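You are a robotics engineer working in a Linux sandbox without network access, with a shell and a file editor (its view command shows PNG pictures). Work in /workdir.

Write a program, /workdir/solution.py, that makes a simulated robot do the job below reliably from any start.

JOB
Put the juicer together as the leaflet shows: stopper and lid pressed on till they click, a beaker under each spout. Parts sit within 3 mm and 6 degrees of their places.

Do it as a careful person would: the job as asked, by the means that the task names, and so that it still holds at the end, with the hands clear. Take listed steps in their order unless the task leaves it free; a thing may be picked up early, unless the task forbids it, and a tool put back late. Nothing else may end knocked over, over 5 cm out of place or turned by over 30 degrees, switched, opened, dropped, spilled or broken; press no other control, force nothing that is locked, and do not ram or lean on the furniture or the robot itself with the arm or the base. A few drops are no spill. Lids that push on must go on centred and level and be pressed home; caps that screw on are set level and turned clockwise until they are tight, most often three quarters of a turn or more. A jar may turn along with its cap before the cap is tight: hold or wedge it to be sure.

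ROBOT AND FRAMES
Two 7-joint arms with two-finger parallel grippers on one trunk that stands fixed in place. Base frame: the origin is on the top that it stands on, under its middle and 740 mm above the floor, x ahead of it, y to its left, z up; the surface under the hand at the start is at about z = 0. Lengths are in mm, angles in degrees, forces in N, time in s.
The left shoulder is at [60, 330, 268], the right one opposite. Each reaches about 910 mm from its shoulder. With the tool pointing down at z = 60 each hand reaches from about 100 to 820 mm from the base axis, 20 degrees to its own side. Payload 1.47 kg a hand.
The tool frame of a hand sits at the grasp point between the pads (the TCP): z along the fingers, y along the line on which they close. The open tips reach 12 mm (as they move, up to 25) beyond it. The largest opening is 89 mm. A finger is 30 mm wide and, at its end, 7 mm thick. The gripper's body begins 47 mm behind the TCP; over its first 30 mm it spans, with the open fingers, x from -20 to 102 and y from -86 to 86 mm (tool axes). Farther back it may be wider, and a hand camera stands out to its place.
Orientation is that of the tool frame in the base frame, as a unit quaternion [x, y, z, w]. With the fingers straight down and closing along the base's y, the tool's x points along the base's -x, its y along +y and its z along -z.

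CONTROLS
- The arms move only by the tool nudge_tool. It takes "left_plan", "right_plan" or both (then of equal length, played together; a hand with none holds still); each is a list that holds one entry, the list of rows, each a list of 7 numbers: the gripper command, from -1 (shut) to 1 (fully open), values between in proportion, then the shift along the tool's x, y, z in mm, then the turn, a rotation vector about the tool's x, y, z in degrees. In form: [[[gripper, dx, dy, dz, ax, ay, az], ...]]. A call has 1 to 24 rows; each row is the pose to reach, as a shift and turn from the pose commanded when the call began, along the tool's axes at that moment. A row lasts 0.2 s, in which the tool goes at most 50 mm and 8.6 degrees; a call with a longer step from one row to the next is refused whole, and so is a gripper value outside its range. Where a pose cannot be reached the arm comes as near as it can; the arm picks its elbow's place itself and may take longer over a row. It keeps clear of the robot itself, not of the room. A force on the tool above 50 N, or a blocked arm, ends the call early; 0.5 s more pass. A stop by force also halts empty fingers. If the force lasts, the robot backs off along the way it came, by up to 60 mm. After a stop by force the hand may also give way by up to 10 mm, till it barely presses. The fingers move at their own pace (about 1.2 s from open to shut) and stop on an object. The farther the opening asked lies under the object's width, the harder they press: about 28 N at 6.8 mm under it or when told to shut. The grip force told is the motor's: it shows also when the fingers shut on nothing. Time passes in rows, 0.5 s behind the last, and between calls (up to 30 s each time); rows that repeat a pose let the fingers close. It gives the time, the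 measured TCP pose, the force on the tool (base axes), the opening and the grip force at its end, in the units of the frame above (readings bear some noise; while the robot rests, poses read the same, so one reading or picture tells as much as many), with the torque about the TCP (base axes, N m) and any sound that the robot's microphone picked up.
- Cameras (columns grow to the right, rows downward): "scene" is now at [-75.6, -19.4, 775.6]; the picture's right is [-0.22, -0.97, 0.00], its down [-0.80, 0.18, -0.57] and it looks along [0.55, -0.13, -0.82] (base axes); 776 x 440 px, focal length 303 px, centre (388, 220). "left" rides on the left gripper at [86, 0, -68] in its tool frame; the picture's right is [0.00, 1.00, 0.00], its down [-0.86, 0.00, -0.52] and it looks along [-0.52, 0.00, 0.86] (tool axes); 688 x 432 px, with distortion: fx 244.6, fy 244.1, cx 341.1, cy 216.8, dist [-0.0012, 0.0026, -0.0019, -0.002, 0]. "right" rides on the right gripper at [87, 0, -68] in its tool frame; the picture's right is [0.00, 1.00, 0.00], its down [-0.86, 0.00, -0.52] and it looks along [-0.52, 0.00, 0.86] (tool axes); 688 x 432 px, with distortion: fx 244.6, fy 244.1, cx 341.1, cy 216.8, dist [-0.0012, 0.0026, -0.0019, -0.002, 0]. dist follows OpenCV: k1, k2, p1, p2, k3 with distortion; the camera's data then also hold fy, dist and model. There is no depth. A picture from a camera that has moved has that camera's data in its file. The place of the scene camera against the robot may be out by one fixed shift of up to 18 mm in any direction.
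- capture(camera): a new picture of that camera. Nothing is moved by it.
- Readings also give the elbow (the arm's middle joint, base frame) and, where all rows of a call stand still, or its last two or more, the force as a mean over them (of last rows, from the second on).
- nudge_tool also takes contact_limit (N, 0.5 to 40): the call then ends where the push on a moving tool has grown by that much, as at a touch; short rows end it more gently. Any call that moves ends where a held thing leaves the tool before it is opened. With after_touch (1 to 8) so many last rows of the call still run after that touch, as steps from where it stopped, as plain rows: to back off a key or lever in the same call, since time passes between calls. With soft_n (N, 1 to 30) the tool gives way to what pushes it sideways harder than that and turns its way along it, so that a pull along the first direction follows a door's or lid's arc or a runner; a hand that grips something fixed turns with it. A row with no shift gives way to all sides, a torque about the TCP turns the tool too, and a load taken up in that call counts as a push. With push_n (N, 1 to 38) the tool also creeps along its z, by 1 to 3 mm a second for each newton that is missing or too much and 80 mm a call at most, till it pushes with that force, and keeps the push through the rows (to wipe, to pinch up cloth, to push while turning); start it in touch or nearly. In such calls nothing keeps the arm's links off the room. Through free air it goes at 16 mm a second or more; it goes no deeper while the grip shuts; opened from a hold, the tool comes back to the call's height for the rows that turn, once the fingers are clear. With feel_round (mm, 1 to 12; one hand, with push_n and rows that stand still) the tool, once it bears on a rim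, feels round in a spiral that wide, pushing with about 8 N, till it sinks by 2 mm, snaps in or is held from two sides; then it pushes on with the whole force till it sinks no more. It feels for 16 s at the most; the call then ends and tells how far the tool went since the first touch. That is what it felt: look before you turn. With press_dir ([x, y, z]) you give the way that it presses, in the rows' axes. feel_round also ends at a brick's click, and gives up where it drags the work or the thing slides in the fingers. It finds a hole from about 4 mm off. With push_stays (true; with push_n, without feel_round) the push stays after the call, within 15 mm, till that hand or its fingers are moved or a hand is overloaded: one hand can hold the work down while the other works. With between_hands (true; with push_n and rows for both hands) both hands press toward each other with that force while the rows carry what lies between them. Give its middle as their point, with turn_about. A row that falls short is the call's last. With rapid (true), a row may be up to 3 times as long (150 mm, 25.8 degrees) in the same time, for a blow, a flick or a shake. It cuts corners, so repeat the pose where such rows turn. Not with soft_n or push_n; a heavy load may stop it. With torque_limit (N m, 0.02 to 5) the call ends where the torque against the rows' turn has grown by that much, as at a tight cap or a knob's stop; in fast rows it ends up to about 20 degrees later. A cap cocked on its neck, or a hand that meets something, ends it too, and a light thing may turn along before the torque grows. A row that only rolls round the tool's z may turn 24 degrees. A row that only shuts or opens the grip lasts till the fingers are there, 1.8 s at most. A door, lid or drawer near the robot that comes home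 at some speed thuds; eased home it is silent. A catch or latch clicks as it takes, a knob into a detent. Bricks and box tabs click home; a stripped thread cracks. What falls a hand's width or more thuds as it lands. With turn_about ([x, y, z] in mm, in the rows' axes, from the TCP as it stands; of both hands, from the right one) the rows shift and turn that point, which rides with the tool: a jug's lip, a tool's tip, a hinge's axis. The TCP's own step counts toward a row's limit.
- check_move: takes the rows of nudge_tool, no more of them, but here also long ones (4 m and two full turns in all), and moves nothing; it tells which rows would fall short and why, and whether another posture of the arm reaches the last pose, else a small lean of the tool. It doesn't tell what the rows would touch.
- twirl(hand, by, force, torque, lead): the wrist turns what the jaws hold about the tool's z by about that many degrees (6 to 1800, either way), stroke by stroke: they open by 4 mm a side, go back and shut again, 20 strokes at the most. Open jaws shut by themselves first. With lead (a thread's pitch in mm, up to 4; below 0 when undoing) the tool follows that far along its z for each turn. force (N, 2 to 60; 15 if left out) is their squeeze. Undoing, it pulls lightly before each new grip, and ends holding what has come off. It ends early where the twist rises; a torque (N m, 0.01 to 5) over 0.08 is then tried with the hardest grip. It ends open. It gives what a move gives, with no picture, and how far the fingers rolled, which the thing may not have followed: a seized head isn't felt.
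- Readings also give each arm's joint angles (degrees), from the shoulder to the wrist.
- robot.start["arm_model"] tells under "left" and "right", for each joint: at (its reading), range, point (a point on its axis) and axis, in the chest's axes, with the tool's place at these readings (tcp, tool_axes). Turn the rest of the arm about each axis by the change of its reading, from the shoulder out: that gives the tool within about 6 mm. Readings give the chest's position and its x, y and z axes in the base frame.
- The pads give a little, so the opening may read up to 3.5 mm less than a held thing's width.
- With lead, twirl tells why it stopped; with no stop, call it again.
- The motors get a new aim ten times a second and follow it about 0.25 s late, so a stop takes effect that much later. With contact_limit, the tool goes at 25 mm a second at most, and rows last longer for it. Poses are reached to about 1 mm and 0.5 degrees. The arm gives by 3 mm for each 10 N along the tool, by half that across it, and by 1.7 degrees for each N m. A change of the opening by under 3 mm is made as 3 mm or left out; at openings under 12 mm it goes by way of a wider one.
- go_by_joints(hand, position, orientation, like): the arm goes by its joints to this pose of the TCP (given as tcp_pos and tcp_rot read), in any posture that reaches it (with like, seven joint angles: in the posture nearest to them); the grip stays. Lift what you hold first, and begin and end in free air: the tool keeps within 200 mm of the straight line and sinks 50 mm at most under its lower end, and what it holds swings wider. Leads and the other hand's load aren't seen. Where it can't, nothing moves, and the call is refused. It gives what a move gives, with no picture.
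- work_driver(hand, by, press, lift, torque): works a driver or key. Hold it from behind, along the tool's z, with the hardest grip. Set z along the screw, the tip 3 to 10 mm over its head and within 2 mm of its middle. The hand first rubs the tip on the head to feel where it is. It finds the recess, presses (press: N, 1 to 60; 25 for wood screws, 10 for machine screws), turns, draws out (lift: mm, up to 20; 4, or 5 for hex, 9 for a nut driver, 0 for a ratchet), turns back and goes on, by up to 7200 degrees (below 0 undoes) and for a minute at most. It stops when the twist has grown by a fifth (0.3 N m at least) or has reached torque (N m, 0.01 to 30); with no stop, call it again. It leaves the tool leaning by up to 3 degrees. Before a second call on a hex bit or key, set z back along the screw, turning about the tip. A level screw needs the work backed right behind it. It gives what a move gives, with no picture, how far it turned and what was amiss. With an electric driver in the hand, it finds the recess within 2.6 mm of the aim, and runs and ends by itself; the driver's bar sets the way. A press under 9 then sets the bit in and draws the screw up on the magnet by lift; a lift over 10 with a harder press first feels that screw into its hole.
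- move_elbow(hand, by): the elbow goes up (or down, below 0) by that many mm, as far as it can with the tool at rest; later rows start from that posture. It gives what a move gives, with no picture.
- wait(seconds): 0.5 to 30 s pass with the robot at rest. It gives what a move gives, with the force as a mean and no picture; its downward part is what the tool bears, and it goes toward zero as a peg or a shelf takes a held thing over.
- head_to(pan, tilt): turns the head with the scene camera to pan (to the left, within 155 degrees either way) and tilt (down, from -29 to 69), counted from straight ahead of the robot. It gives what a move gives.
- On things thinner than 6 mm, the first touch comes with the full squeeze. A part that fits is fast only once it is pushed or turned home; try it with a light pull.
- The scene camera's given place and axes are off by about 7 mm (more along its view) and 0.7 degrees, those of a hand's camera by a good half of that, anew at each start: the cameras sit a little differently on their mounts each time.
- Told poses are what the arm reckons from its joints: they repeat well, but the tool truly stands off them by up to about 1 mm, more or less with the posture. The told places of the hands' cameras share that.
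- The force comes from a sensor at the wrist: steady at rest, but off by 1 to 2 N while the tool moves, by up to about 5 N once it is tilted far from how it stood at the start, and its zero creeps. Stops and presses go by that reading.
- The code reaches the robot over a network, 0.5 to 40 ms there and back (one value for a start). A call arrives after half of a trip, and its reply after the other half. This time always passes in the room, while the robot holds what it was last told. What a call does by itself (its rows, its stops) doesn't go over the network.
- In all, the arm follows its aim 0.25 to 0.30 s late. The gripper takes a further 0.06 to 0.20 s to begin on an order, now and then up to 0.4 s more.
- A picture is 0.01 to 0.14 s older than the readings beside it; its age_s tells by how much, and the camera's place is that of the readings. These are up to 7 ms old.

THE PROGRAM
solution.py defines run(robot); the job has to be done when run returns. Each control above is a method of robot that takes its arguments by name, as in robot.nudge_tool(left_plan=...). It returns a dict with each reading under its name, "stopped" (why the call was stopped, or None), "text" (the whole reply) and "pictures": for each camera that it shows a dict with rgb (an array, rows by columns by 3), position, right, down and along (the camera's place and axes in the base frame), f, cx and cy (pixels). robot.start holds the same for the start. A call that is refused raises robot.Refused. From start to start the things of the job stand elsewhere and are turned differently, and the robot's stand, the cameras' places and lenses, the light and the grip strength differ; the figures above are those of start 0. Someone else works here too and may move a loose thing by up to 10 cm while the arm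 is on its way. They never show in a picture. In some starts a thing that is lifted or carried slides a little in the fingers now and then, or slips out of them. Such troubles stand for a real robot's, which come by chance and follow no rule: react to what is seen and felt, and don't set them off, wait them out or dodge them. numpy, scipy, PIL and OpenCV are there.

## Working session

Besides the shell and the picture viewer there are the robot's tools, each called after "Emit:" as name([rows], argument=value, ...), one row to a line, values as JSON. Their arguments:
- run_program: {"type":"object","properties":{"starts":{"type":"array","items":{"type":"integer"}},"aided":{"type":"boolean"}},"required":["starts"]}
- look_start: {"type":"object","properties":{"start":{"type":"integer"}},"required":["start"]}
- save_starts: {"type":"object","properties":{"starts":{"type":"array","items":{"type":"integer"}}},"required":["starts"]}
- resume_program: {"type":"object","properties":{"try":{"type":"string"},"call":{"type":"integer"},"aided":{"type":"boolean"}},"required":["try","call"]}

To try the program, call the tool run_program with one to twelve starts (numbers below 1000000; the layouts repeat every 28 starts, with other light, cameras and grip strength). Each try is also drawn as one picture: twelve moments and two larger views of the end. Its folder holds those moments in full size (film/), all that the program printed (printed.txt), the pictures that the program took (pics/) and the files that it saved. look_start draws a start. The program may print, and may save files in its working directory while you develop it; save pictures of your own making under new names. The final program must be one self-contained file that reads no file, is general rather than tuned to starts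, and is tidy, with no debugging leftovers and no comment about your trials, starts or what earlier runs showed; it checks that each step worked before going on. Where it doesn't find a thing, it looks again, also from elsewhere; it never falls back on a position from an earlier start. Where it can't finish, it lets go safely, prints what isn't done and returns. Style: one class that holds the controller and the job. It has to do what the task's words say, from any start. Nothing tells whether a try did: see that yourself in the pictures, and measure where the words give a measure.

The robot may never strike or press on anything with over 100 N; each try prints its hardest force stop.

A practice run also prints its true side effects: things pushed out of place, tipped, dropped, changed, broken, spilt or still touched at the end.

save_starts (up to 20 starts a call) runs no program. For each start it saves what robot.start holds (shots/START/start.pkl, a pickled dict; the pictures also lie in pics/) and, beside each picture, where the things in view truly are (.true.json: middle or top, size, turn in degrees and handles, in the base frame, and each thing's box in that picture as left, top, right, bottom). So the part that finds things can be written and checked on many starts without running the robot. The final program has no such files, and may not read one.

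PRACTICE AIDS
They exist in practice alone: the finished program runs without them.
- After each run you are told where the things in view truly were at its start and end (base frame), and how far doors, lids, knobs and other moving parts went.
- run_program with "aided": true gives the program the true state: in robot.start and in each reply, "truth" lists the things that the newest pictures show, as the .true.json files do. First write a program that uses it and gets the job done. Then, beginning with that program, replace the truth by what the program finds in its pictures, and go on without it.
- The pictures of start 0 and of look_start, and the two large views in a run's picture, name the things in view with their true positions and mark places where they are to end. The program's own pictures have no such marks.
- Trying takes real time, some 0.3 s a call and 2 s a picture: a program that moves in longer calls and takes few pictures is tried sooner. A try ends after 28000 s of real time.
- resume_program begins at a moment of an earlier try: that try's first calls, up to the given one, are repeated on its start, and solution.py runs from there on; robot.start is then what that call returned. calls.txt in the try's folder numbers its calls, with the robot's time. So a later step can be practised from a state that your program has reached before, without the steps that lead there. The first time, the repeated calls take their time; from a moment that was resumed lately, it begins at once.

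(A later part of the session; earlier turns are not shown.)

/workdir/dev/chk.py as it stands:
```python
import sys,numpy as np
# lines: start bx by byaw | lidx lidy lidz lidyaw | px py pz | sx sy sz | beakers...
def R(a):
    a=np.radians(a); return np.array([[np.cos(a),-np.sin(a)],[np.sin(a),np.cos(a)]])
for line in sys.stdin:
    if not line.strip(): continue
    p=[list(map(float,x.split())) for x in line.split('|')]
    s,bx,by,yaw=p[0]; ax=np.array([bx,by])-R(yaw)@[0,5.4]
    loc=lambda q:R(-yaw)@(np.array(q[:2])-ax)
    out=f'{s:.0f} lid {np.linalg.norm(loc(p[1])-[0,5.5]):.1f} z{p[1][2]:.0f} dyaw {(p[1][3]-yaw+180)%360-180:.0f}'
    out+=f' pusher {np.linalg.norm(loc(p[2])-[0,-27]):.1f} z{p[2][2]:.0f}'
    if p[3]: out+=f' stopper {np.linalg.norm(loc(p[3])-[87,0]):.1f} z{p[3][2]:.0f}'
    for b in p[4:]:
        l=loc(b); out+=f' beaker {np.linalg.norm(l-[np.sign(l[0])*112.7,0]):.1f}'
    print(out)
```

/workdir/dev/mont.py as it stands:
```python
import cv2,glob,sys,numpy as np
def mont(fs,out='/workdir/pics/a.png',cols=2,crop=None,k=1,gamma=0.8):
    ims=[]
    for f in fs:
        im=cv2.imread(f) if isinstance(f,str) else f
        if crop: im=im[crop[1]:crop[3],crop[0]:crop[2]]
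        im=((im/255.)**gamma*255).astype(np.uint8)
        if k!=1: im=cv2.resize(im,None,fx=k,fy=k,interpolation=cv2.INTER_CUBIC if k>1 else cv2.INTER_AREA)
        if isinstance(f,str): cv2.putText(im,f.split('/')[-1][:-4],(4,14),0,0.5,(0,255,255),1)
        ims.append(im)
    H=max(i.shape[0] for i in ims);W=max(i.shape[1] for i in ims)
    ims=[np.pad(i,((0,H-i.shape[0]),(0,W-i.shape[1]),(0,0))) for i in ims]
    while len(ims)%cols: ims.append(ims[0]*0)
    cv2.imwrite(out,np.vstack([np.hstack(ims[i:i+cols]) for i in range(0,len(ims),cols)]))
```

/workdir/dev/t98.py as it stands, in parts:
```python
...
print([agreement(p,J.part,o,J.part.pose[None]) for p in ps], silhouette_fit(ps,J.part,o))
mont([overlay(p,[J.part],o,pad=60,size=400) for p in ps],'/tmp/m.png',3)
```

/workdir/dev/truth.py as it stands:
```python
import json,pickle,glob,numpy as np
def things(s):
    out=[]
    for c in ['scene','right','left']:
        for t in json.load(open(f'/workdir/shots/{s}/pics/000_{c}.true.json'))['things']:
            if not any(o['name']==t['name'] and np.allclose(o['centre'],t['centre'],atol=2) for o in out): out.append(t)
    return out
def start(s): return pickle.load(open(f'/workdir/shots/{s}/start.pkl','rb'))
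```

```bash
cd /workdir && python3 dev/chk.py <<'E'
350 289 -292 167|290 -292 233 166|297 -261 269|206 -266 161|181 -262
351 217 -111 131|216 -111 232 132|239 -90 268|163 -42 161|147 -23|294 -191
352 420 -160 87|420 -160 233 87|452 -161 269|431 -73 161|432 -48|419 -272
353 297 -311 -71|297 -311 233 -71|267 -322 269||254 -207
354 400 55 -1|400 55 233 -1|400 24 269|487 49 161|513 48|289 53
355 321 -116 -24|321 -116 232 -25|308 -146 268|398 -157 161|422 -168|216 -76
356 339 -23 -79|339 -23 233 -79|308 -29 269|350 -110 161|312 86|355 -134
357 240 -256 78|239 -255 232 78|270 -262 268|262 -171 161|269 -146|220 -366
358 508 -367 -93|510 -367 233 -94|478 -365 269|498 -454 161|510 -255|498 -478
359 257 -60 158|257 -61 233 157|270 -32 269|178 -24 161|155 -15|363 -98
360 346 -233 12|345 -233 232 12|352 -265 268||237 -261|456 -216
361 336 46 -83|336 47 232 -84|305 43 268|342 -40 161|317 157|345 -65
E
cd dev && python3 - <<'E'
from dv import *
ims=[]
for s in (350,353,360,357,361):
    fs=sorted(glob.glob(f'/workdir/runs/042_start{s}/pics/*.png'),key=lambda f:int(f.split('/')[-1].split('_')[0]))
    for f in fs[-4:]:
        im=cv2.imread(f); im=((im/255.)**.75*255).astype(np.uint8)[:400,110:580]; cv2.putText(im,f'{s} '+f.split('/')[-1],(5,22),0,.7,(0,255,255),2); ims.append(cv2.resize(im,None,fx=.8,fy=.8))
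mont(ims,'/tmp/m.png',4)
E
head -3 ../runs/042_start361/calls.txt; grep -ci "click\|snap" ../runs/042_start3*/calls.txt | tr '\n' ' '
```

```text
350 lid 1.0 z233 dyaw -1 pusher 0.9 z269 stopper 1.3 z161 beaker 0.9
351 lid 0.9 z232 dyaw 1 pusher 2.5 z268 stopper 1.0 z161 beaker 0.6 beaker 1.8
352 lid 0.1 z233 dyaw 0 pusher 0.8 z269 stopper 1.1 z161 beaker 0.8 beaker 1.0
353 lid 0.1 z233 dyaw 0 pusher 0.8 z269 beaker 1.4
354 lid 0.1 z233 dyaw 0 pusher 1.5 z269 stopper 0.9 z161 beaker 0.6 beaker 2.3
355 lid 0.1 z232 dyaw -1 pusher 0.4 z268 stopper 0.7 z161 beaker 1.3 beaker 0.9
356 lid 0.1 z233 dyaw 0 pusher 0.8 z269 stopper 0.6 z161 beaker 0.6 beaker 0.7
357 lid 1.3 z232 dyaw 0 pusher 1.8 z268 stopper 1.7 z161 beaker 0.9 beaker 2.3
358 lid 1.9 z233 dyaw -1 pusher 2.4 z269 stopper 0.4 z161 beaker 1.7 beaker 1.8
359 lid 0.9 z233 dyaw -1 pusher 2.2 z269 stopper 1.6 z161 beaker 2.3 beaker 0.9
360 lid 1.0 z232 dyaw 0 pusher 0.8 z268 beaker 0.7 beaker 1.8
361 lid 1.0 z232 dyaw -1 pusher 1.5 z268 stopper 1.3 z161 beaker 0.2 beaker 1.6
1 5.8 s go_by_joints
2 11.8 s go_by_joints
3 11.8 s capture
../runs/042_start350/calls.txt:0 ../runs/042_start351/calls.txt:0 ../runs/042_start352/calls.txt:0 ../runs/042_start353/calls.txt:0 ../runs/042_start354/calls.txt:0 ../runs/042_start355/calls.txt:0 ../runs/042_start356/calls.txt:0 ../runs/042_start357/calls.txt:0 ../runs/042_start358/calls.txt:0 ../runs/042_start359/calls.txt:0 ../runs/042_start360/calls.txt:0 ../runs/042_start361/calls.txt:0 
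```

View /tmp/m.png

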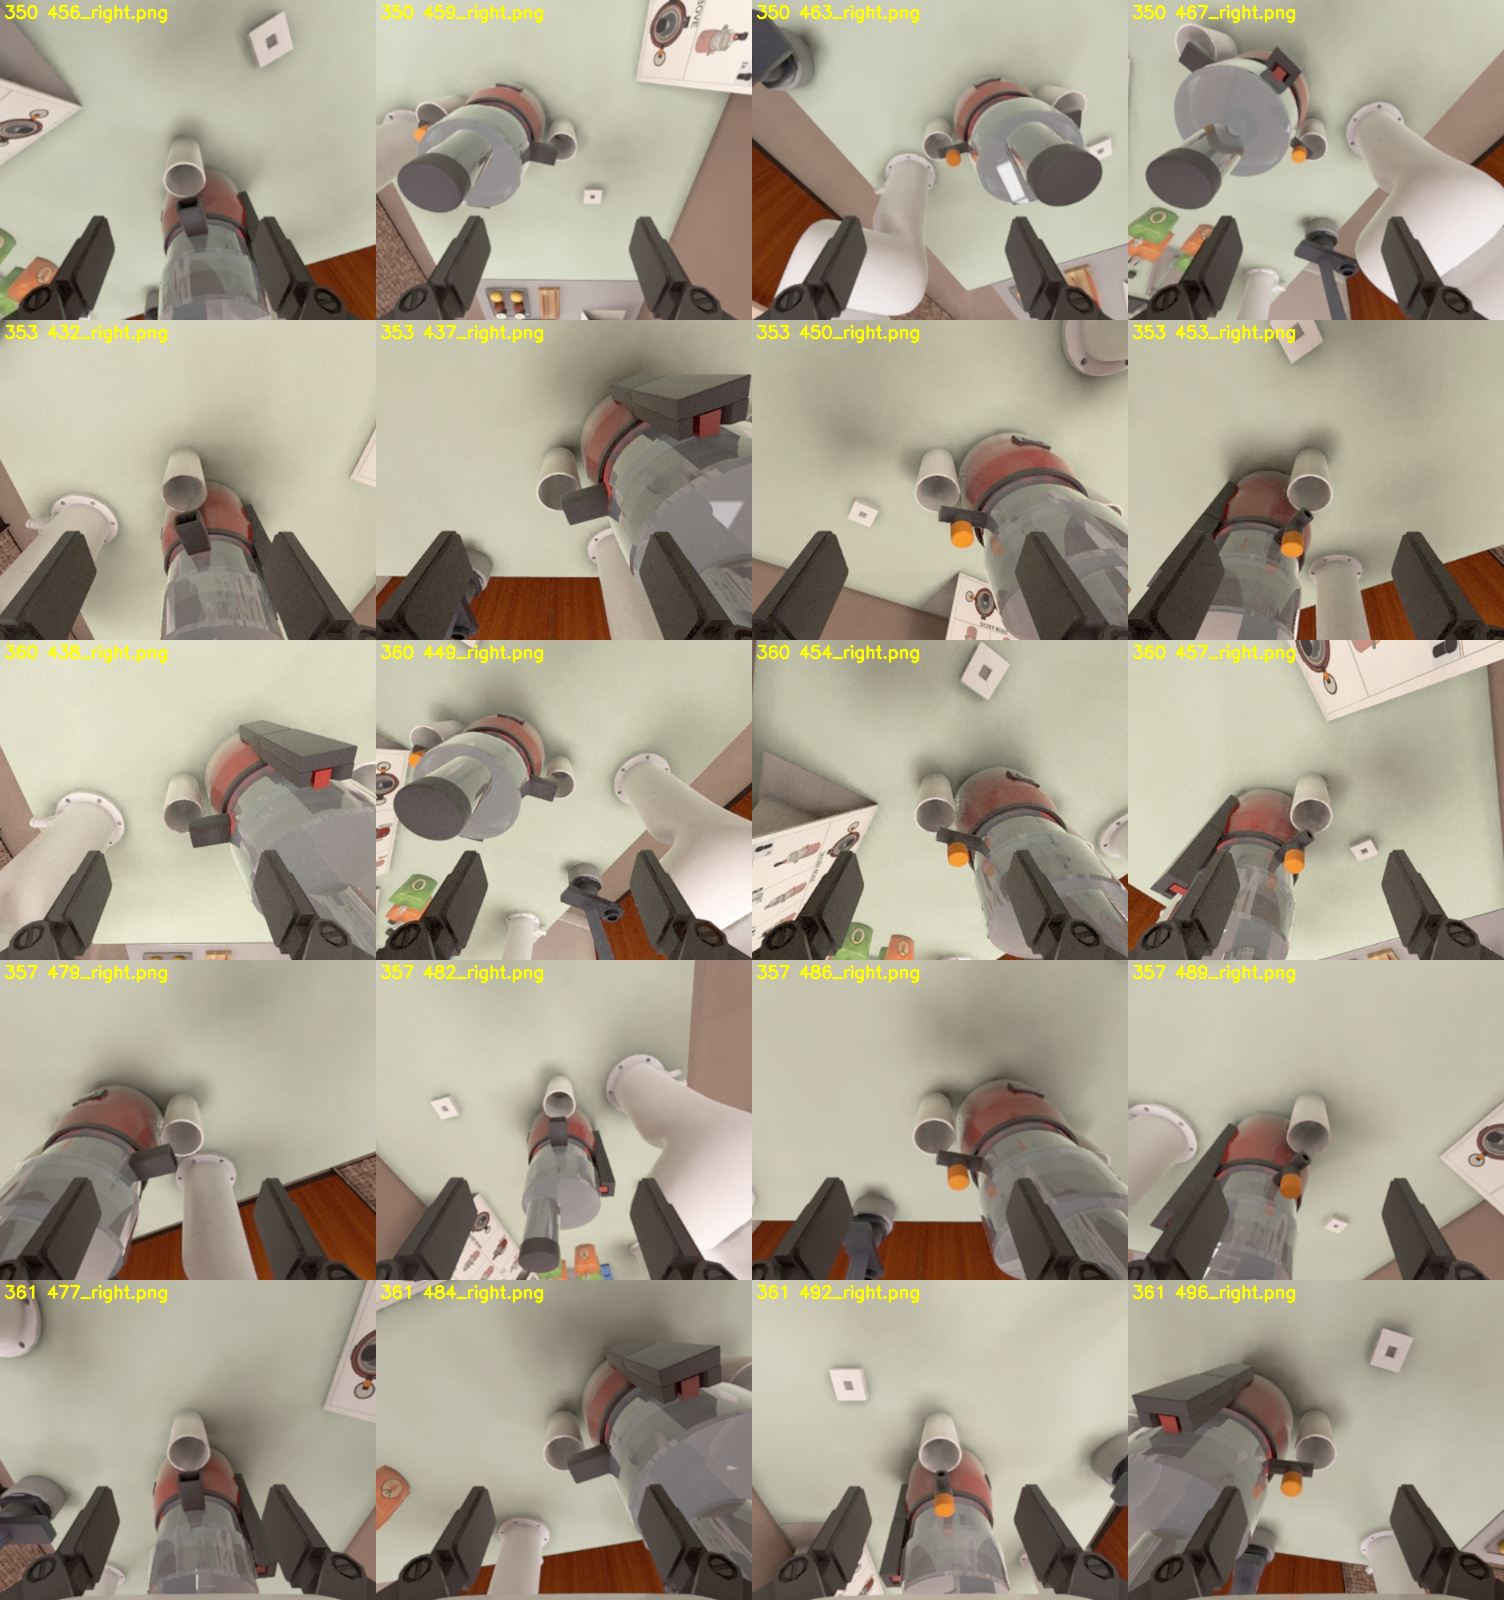

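View /workdir/runs/042_start361/film.png

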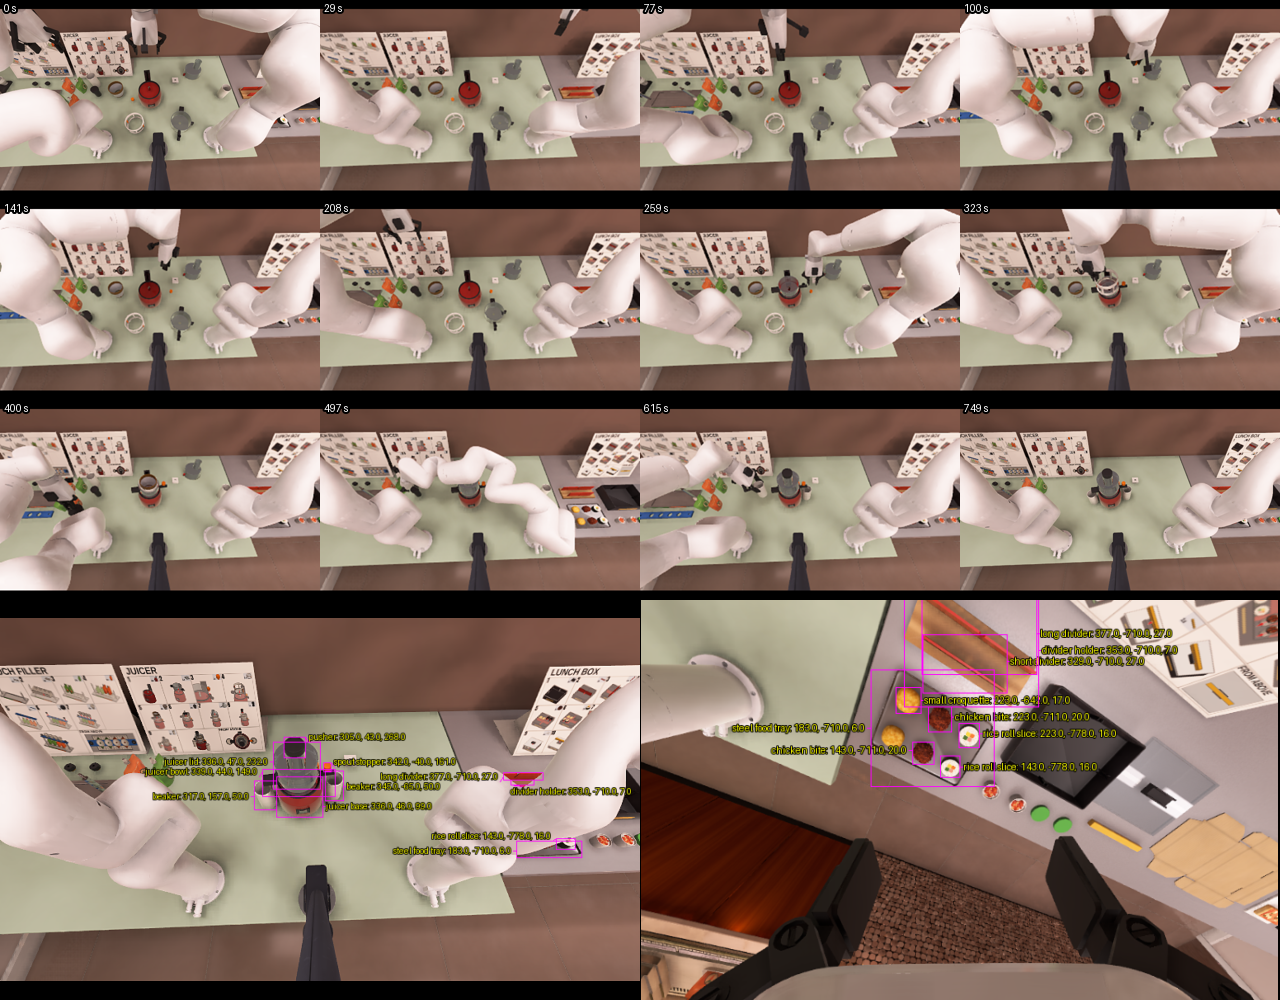

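```bash
cd /workdir/dev && python3 - <<'E'
from dv import *
ims=[]
def files(s): return sorted(glob.glob(f'/workdir/runs/042_start{s}/pics/*.png'),key=lambda f:int(f.split('/')[-1].split('_')[0]))
for s,a,b in ((352,0.40,0.62),(357,0.24,0.42)):
    fs=files(s); sel=fs[int(a*len(fs)):int(b*len(fs))]; print(s,len(fs),len(sel))
    for f in sel[:24]:
        im=cv2.imread(f); im=((im/255.)**.75*255).astype(np.uint8); cv2.putText(im,f'{s} '+f.split('/')[-1],(5,30),0,1,(0,255,255),2); ims.append(cv2.resize(im,None,fx=.36,fy=.36))
mont(ims,'/tmp/m.png',6)
E
cd .. && cmp solution.py dev/solution_final_b.py && cmp solution.py runs/042_start361/solution.py && echo "solution.py is the version that was run"; grep -nE "open\(|pickle|truth|#D|import os" solution.py
```

```text
352 120 26
357 94 17
solution.py is the version that was run
```

View /tmp/m.png

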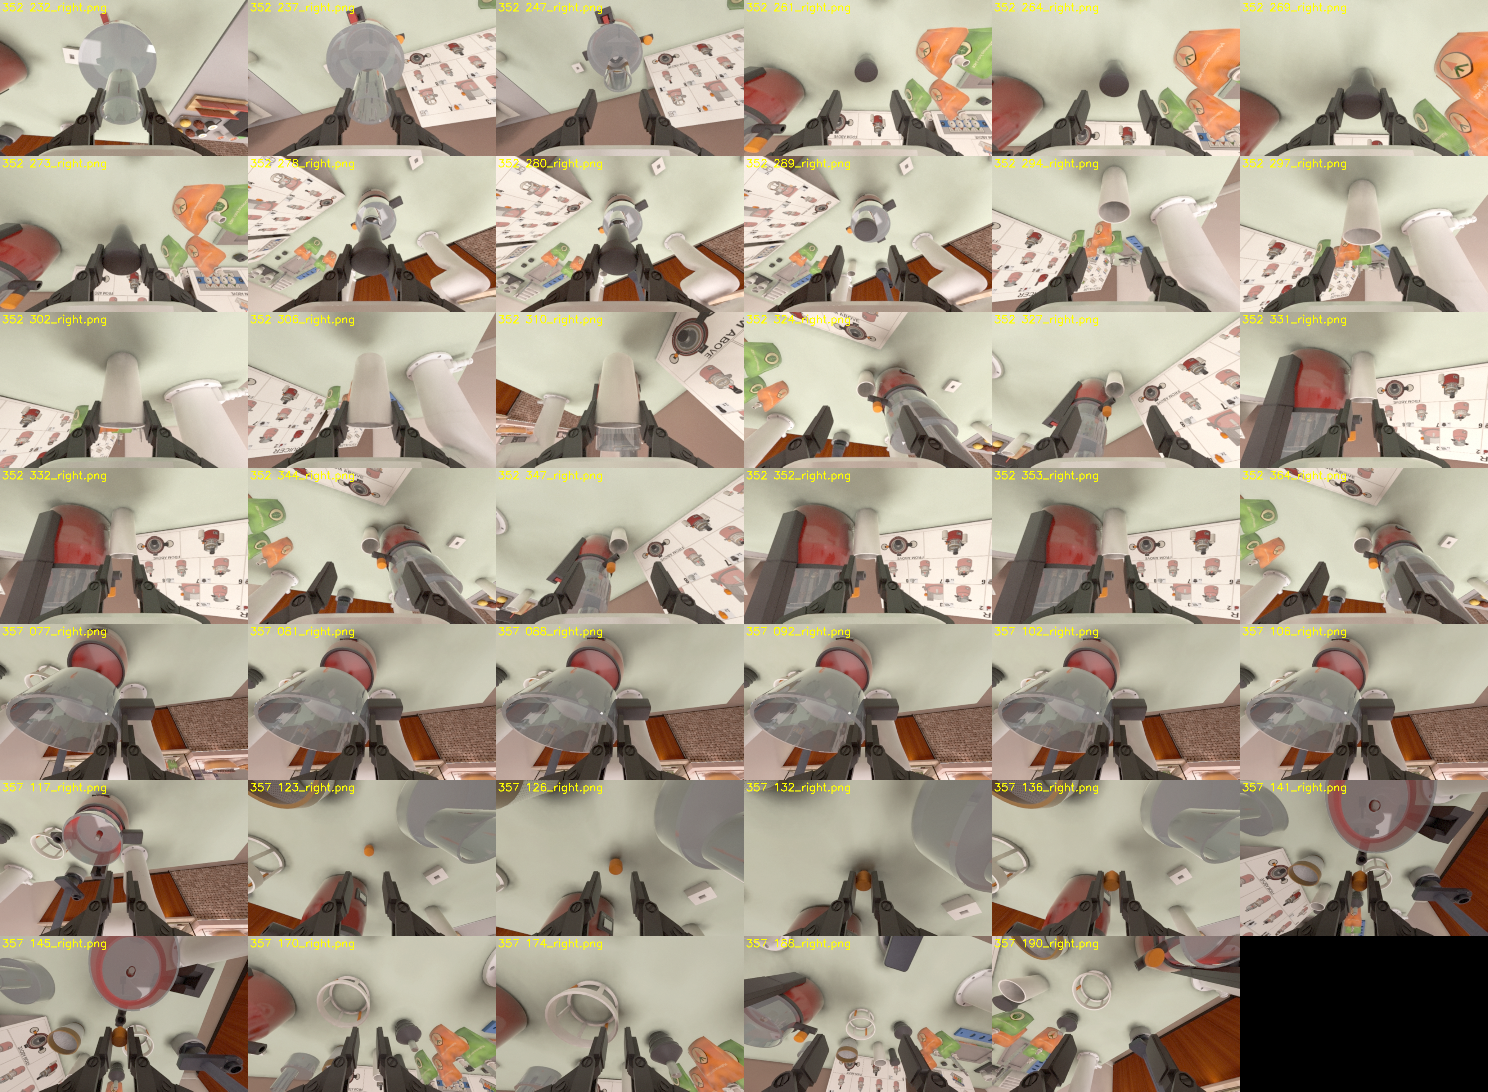

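```bash
cd /workdir/dev && python3 - <<'E'
from dv import *
ims=[]
fs=sorted(glob.glob('/workdir/runs/042_start352/pics/*.png'),key=lambda f:int(f.split('/')[-1].split('_')[0]))
for f in fs[72:108]:
    im=cv2.imread(f); im=((im/255.)**.75*255).astype(np.uint8); cv2.putText(im,f.split('/')[-1],(5,30),0,1,(0,255,255),2); ims.append(cv2.resize(im,None,fx=.34,fy=.34))
mont(ims,'/tmp/m.png',6)
E
```

```text
(no output)
```

View /tmp/m.png

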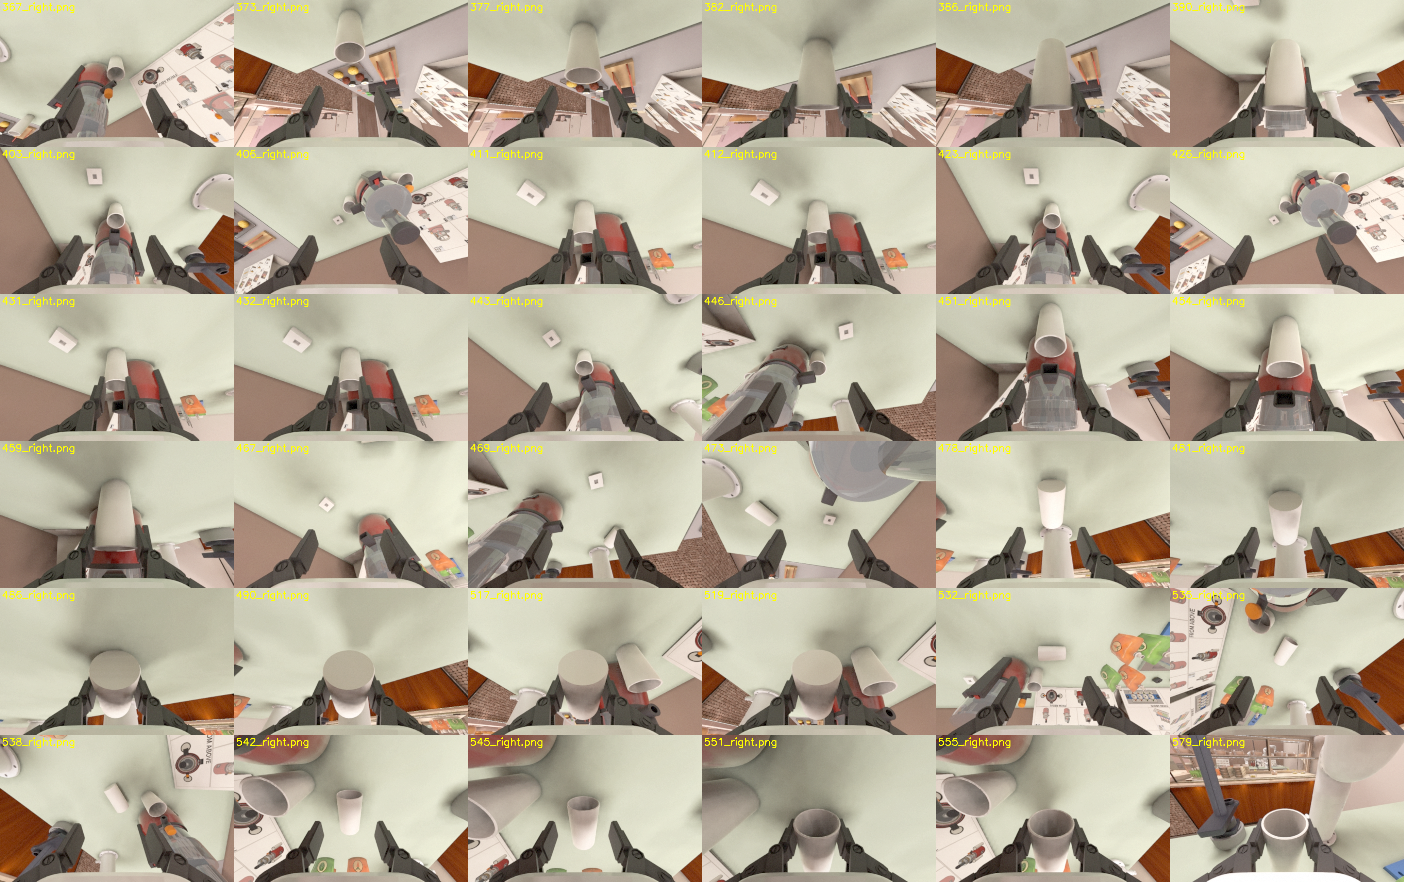

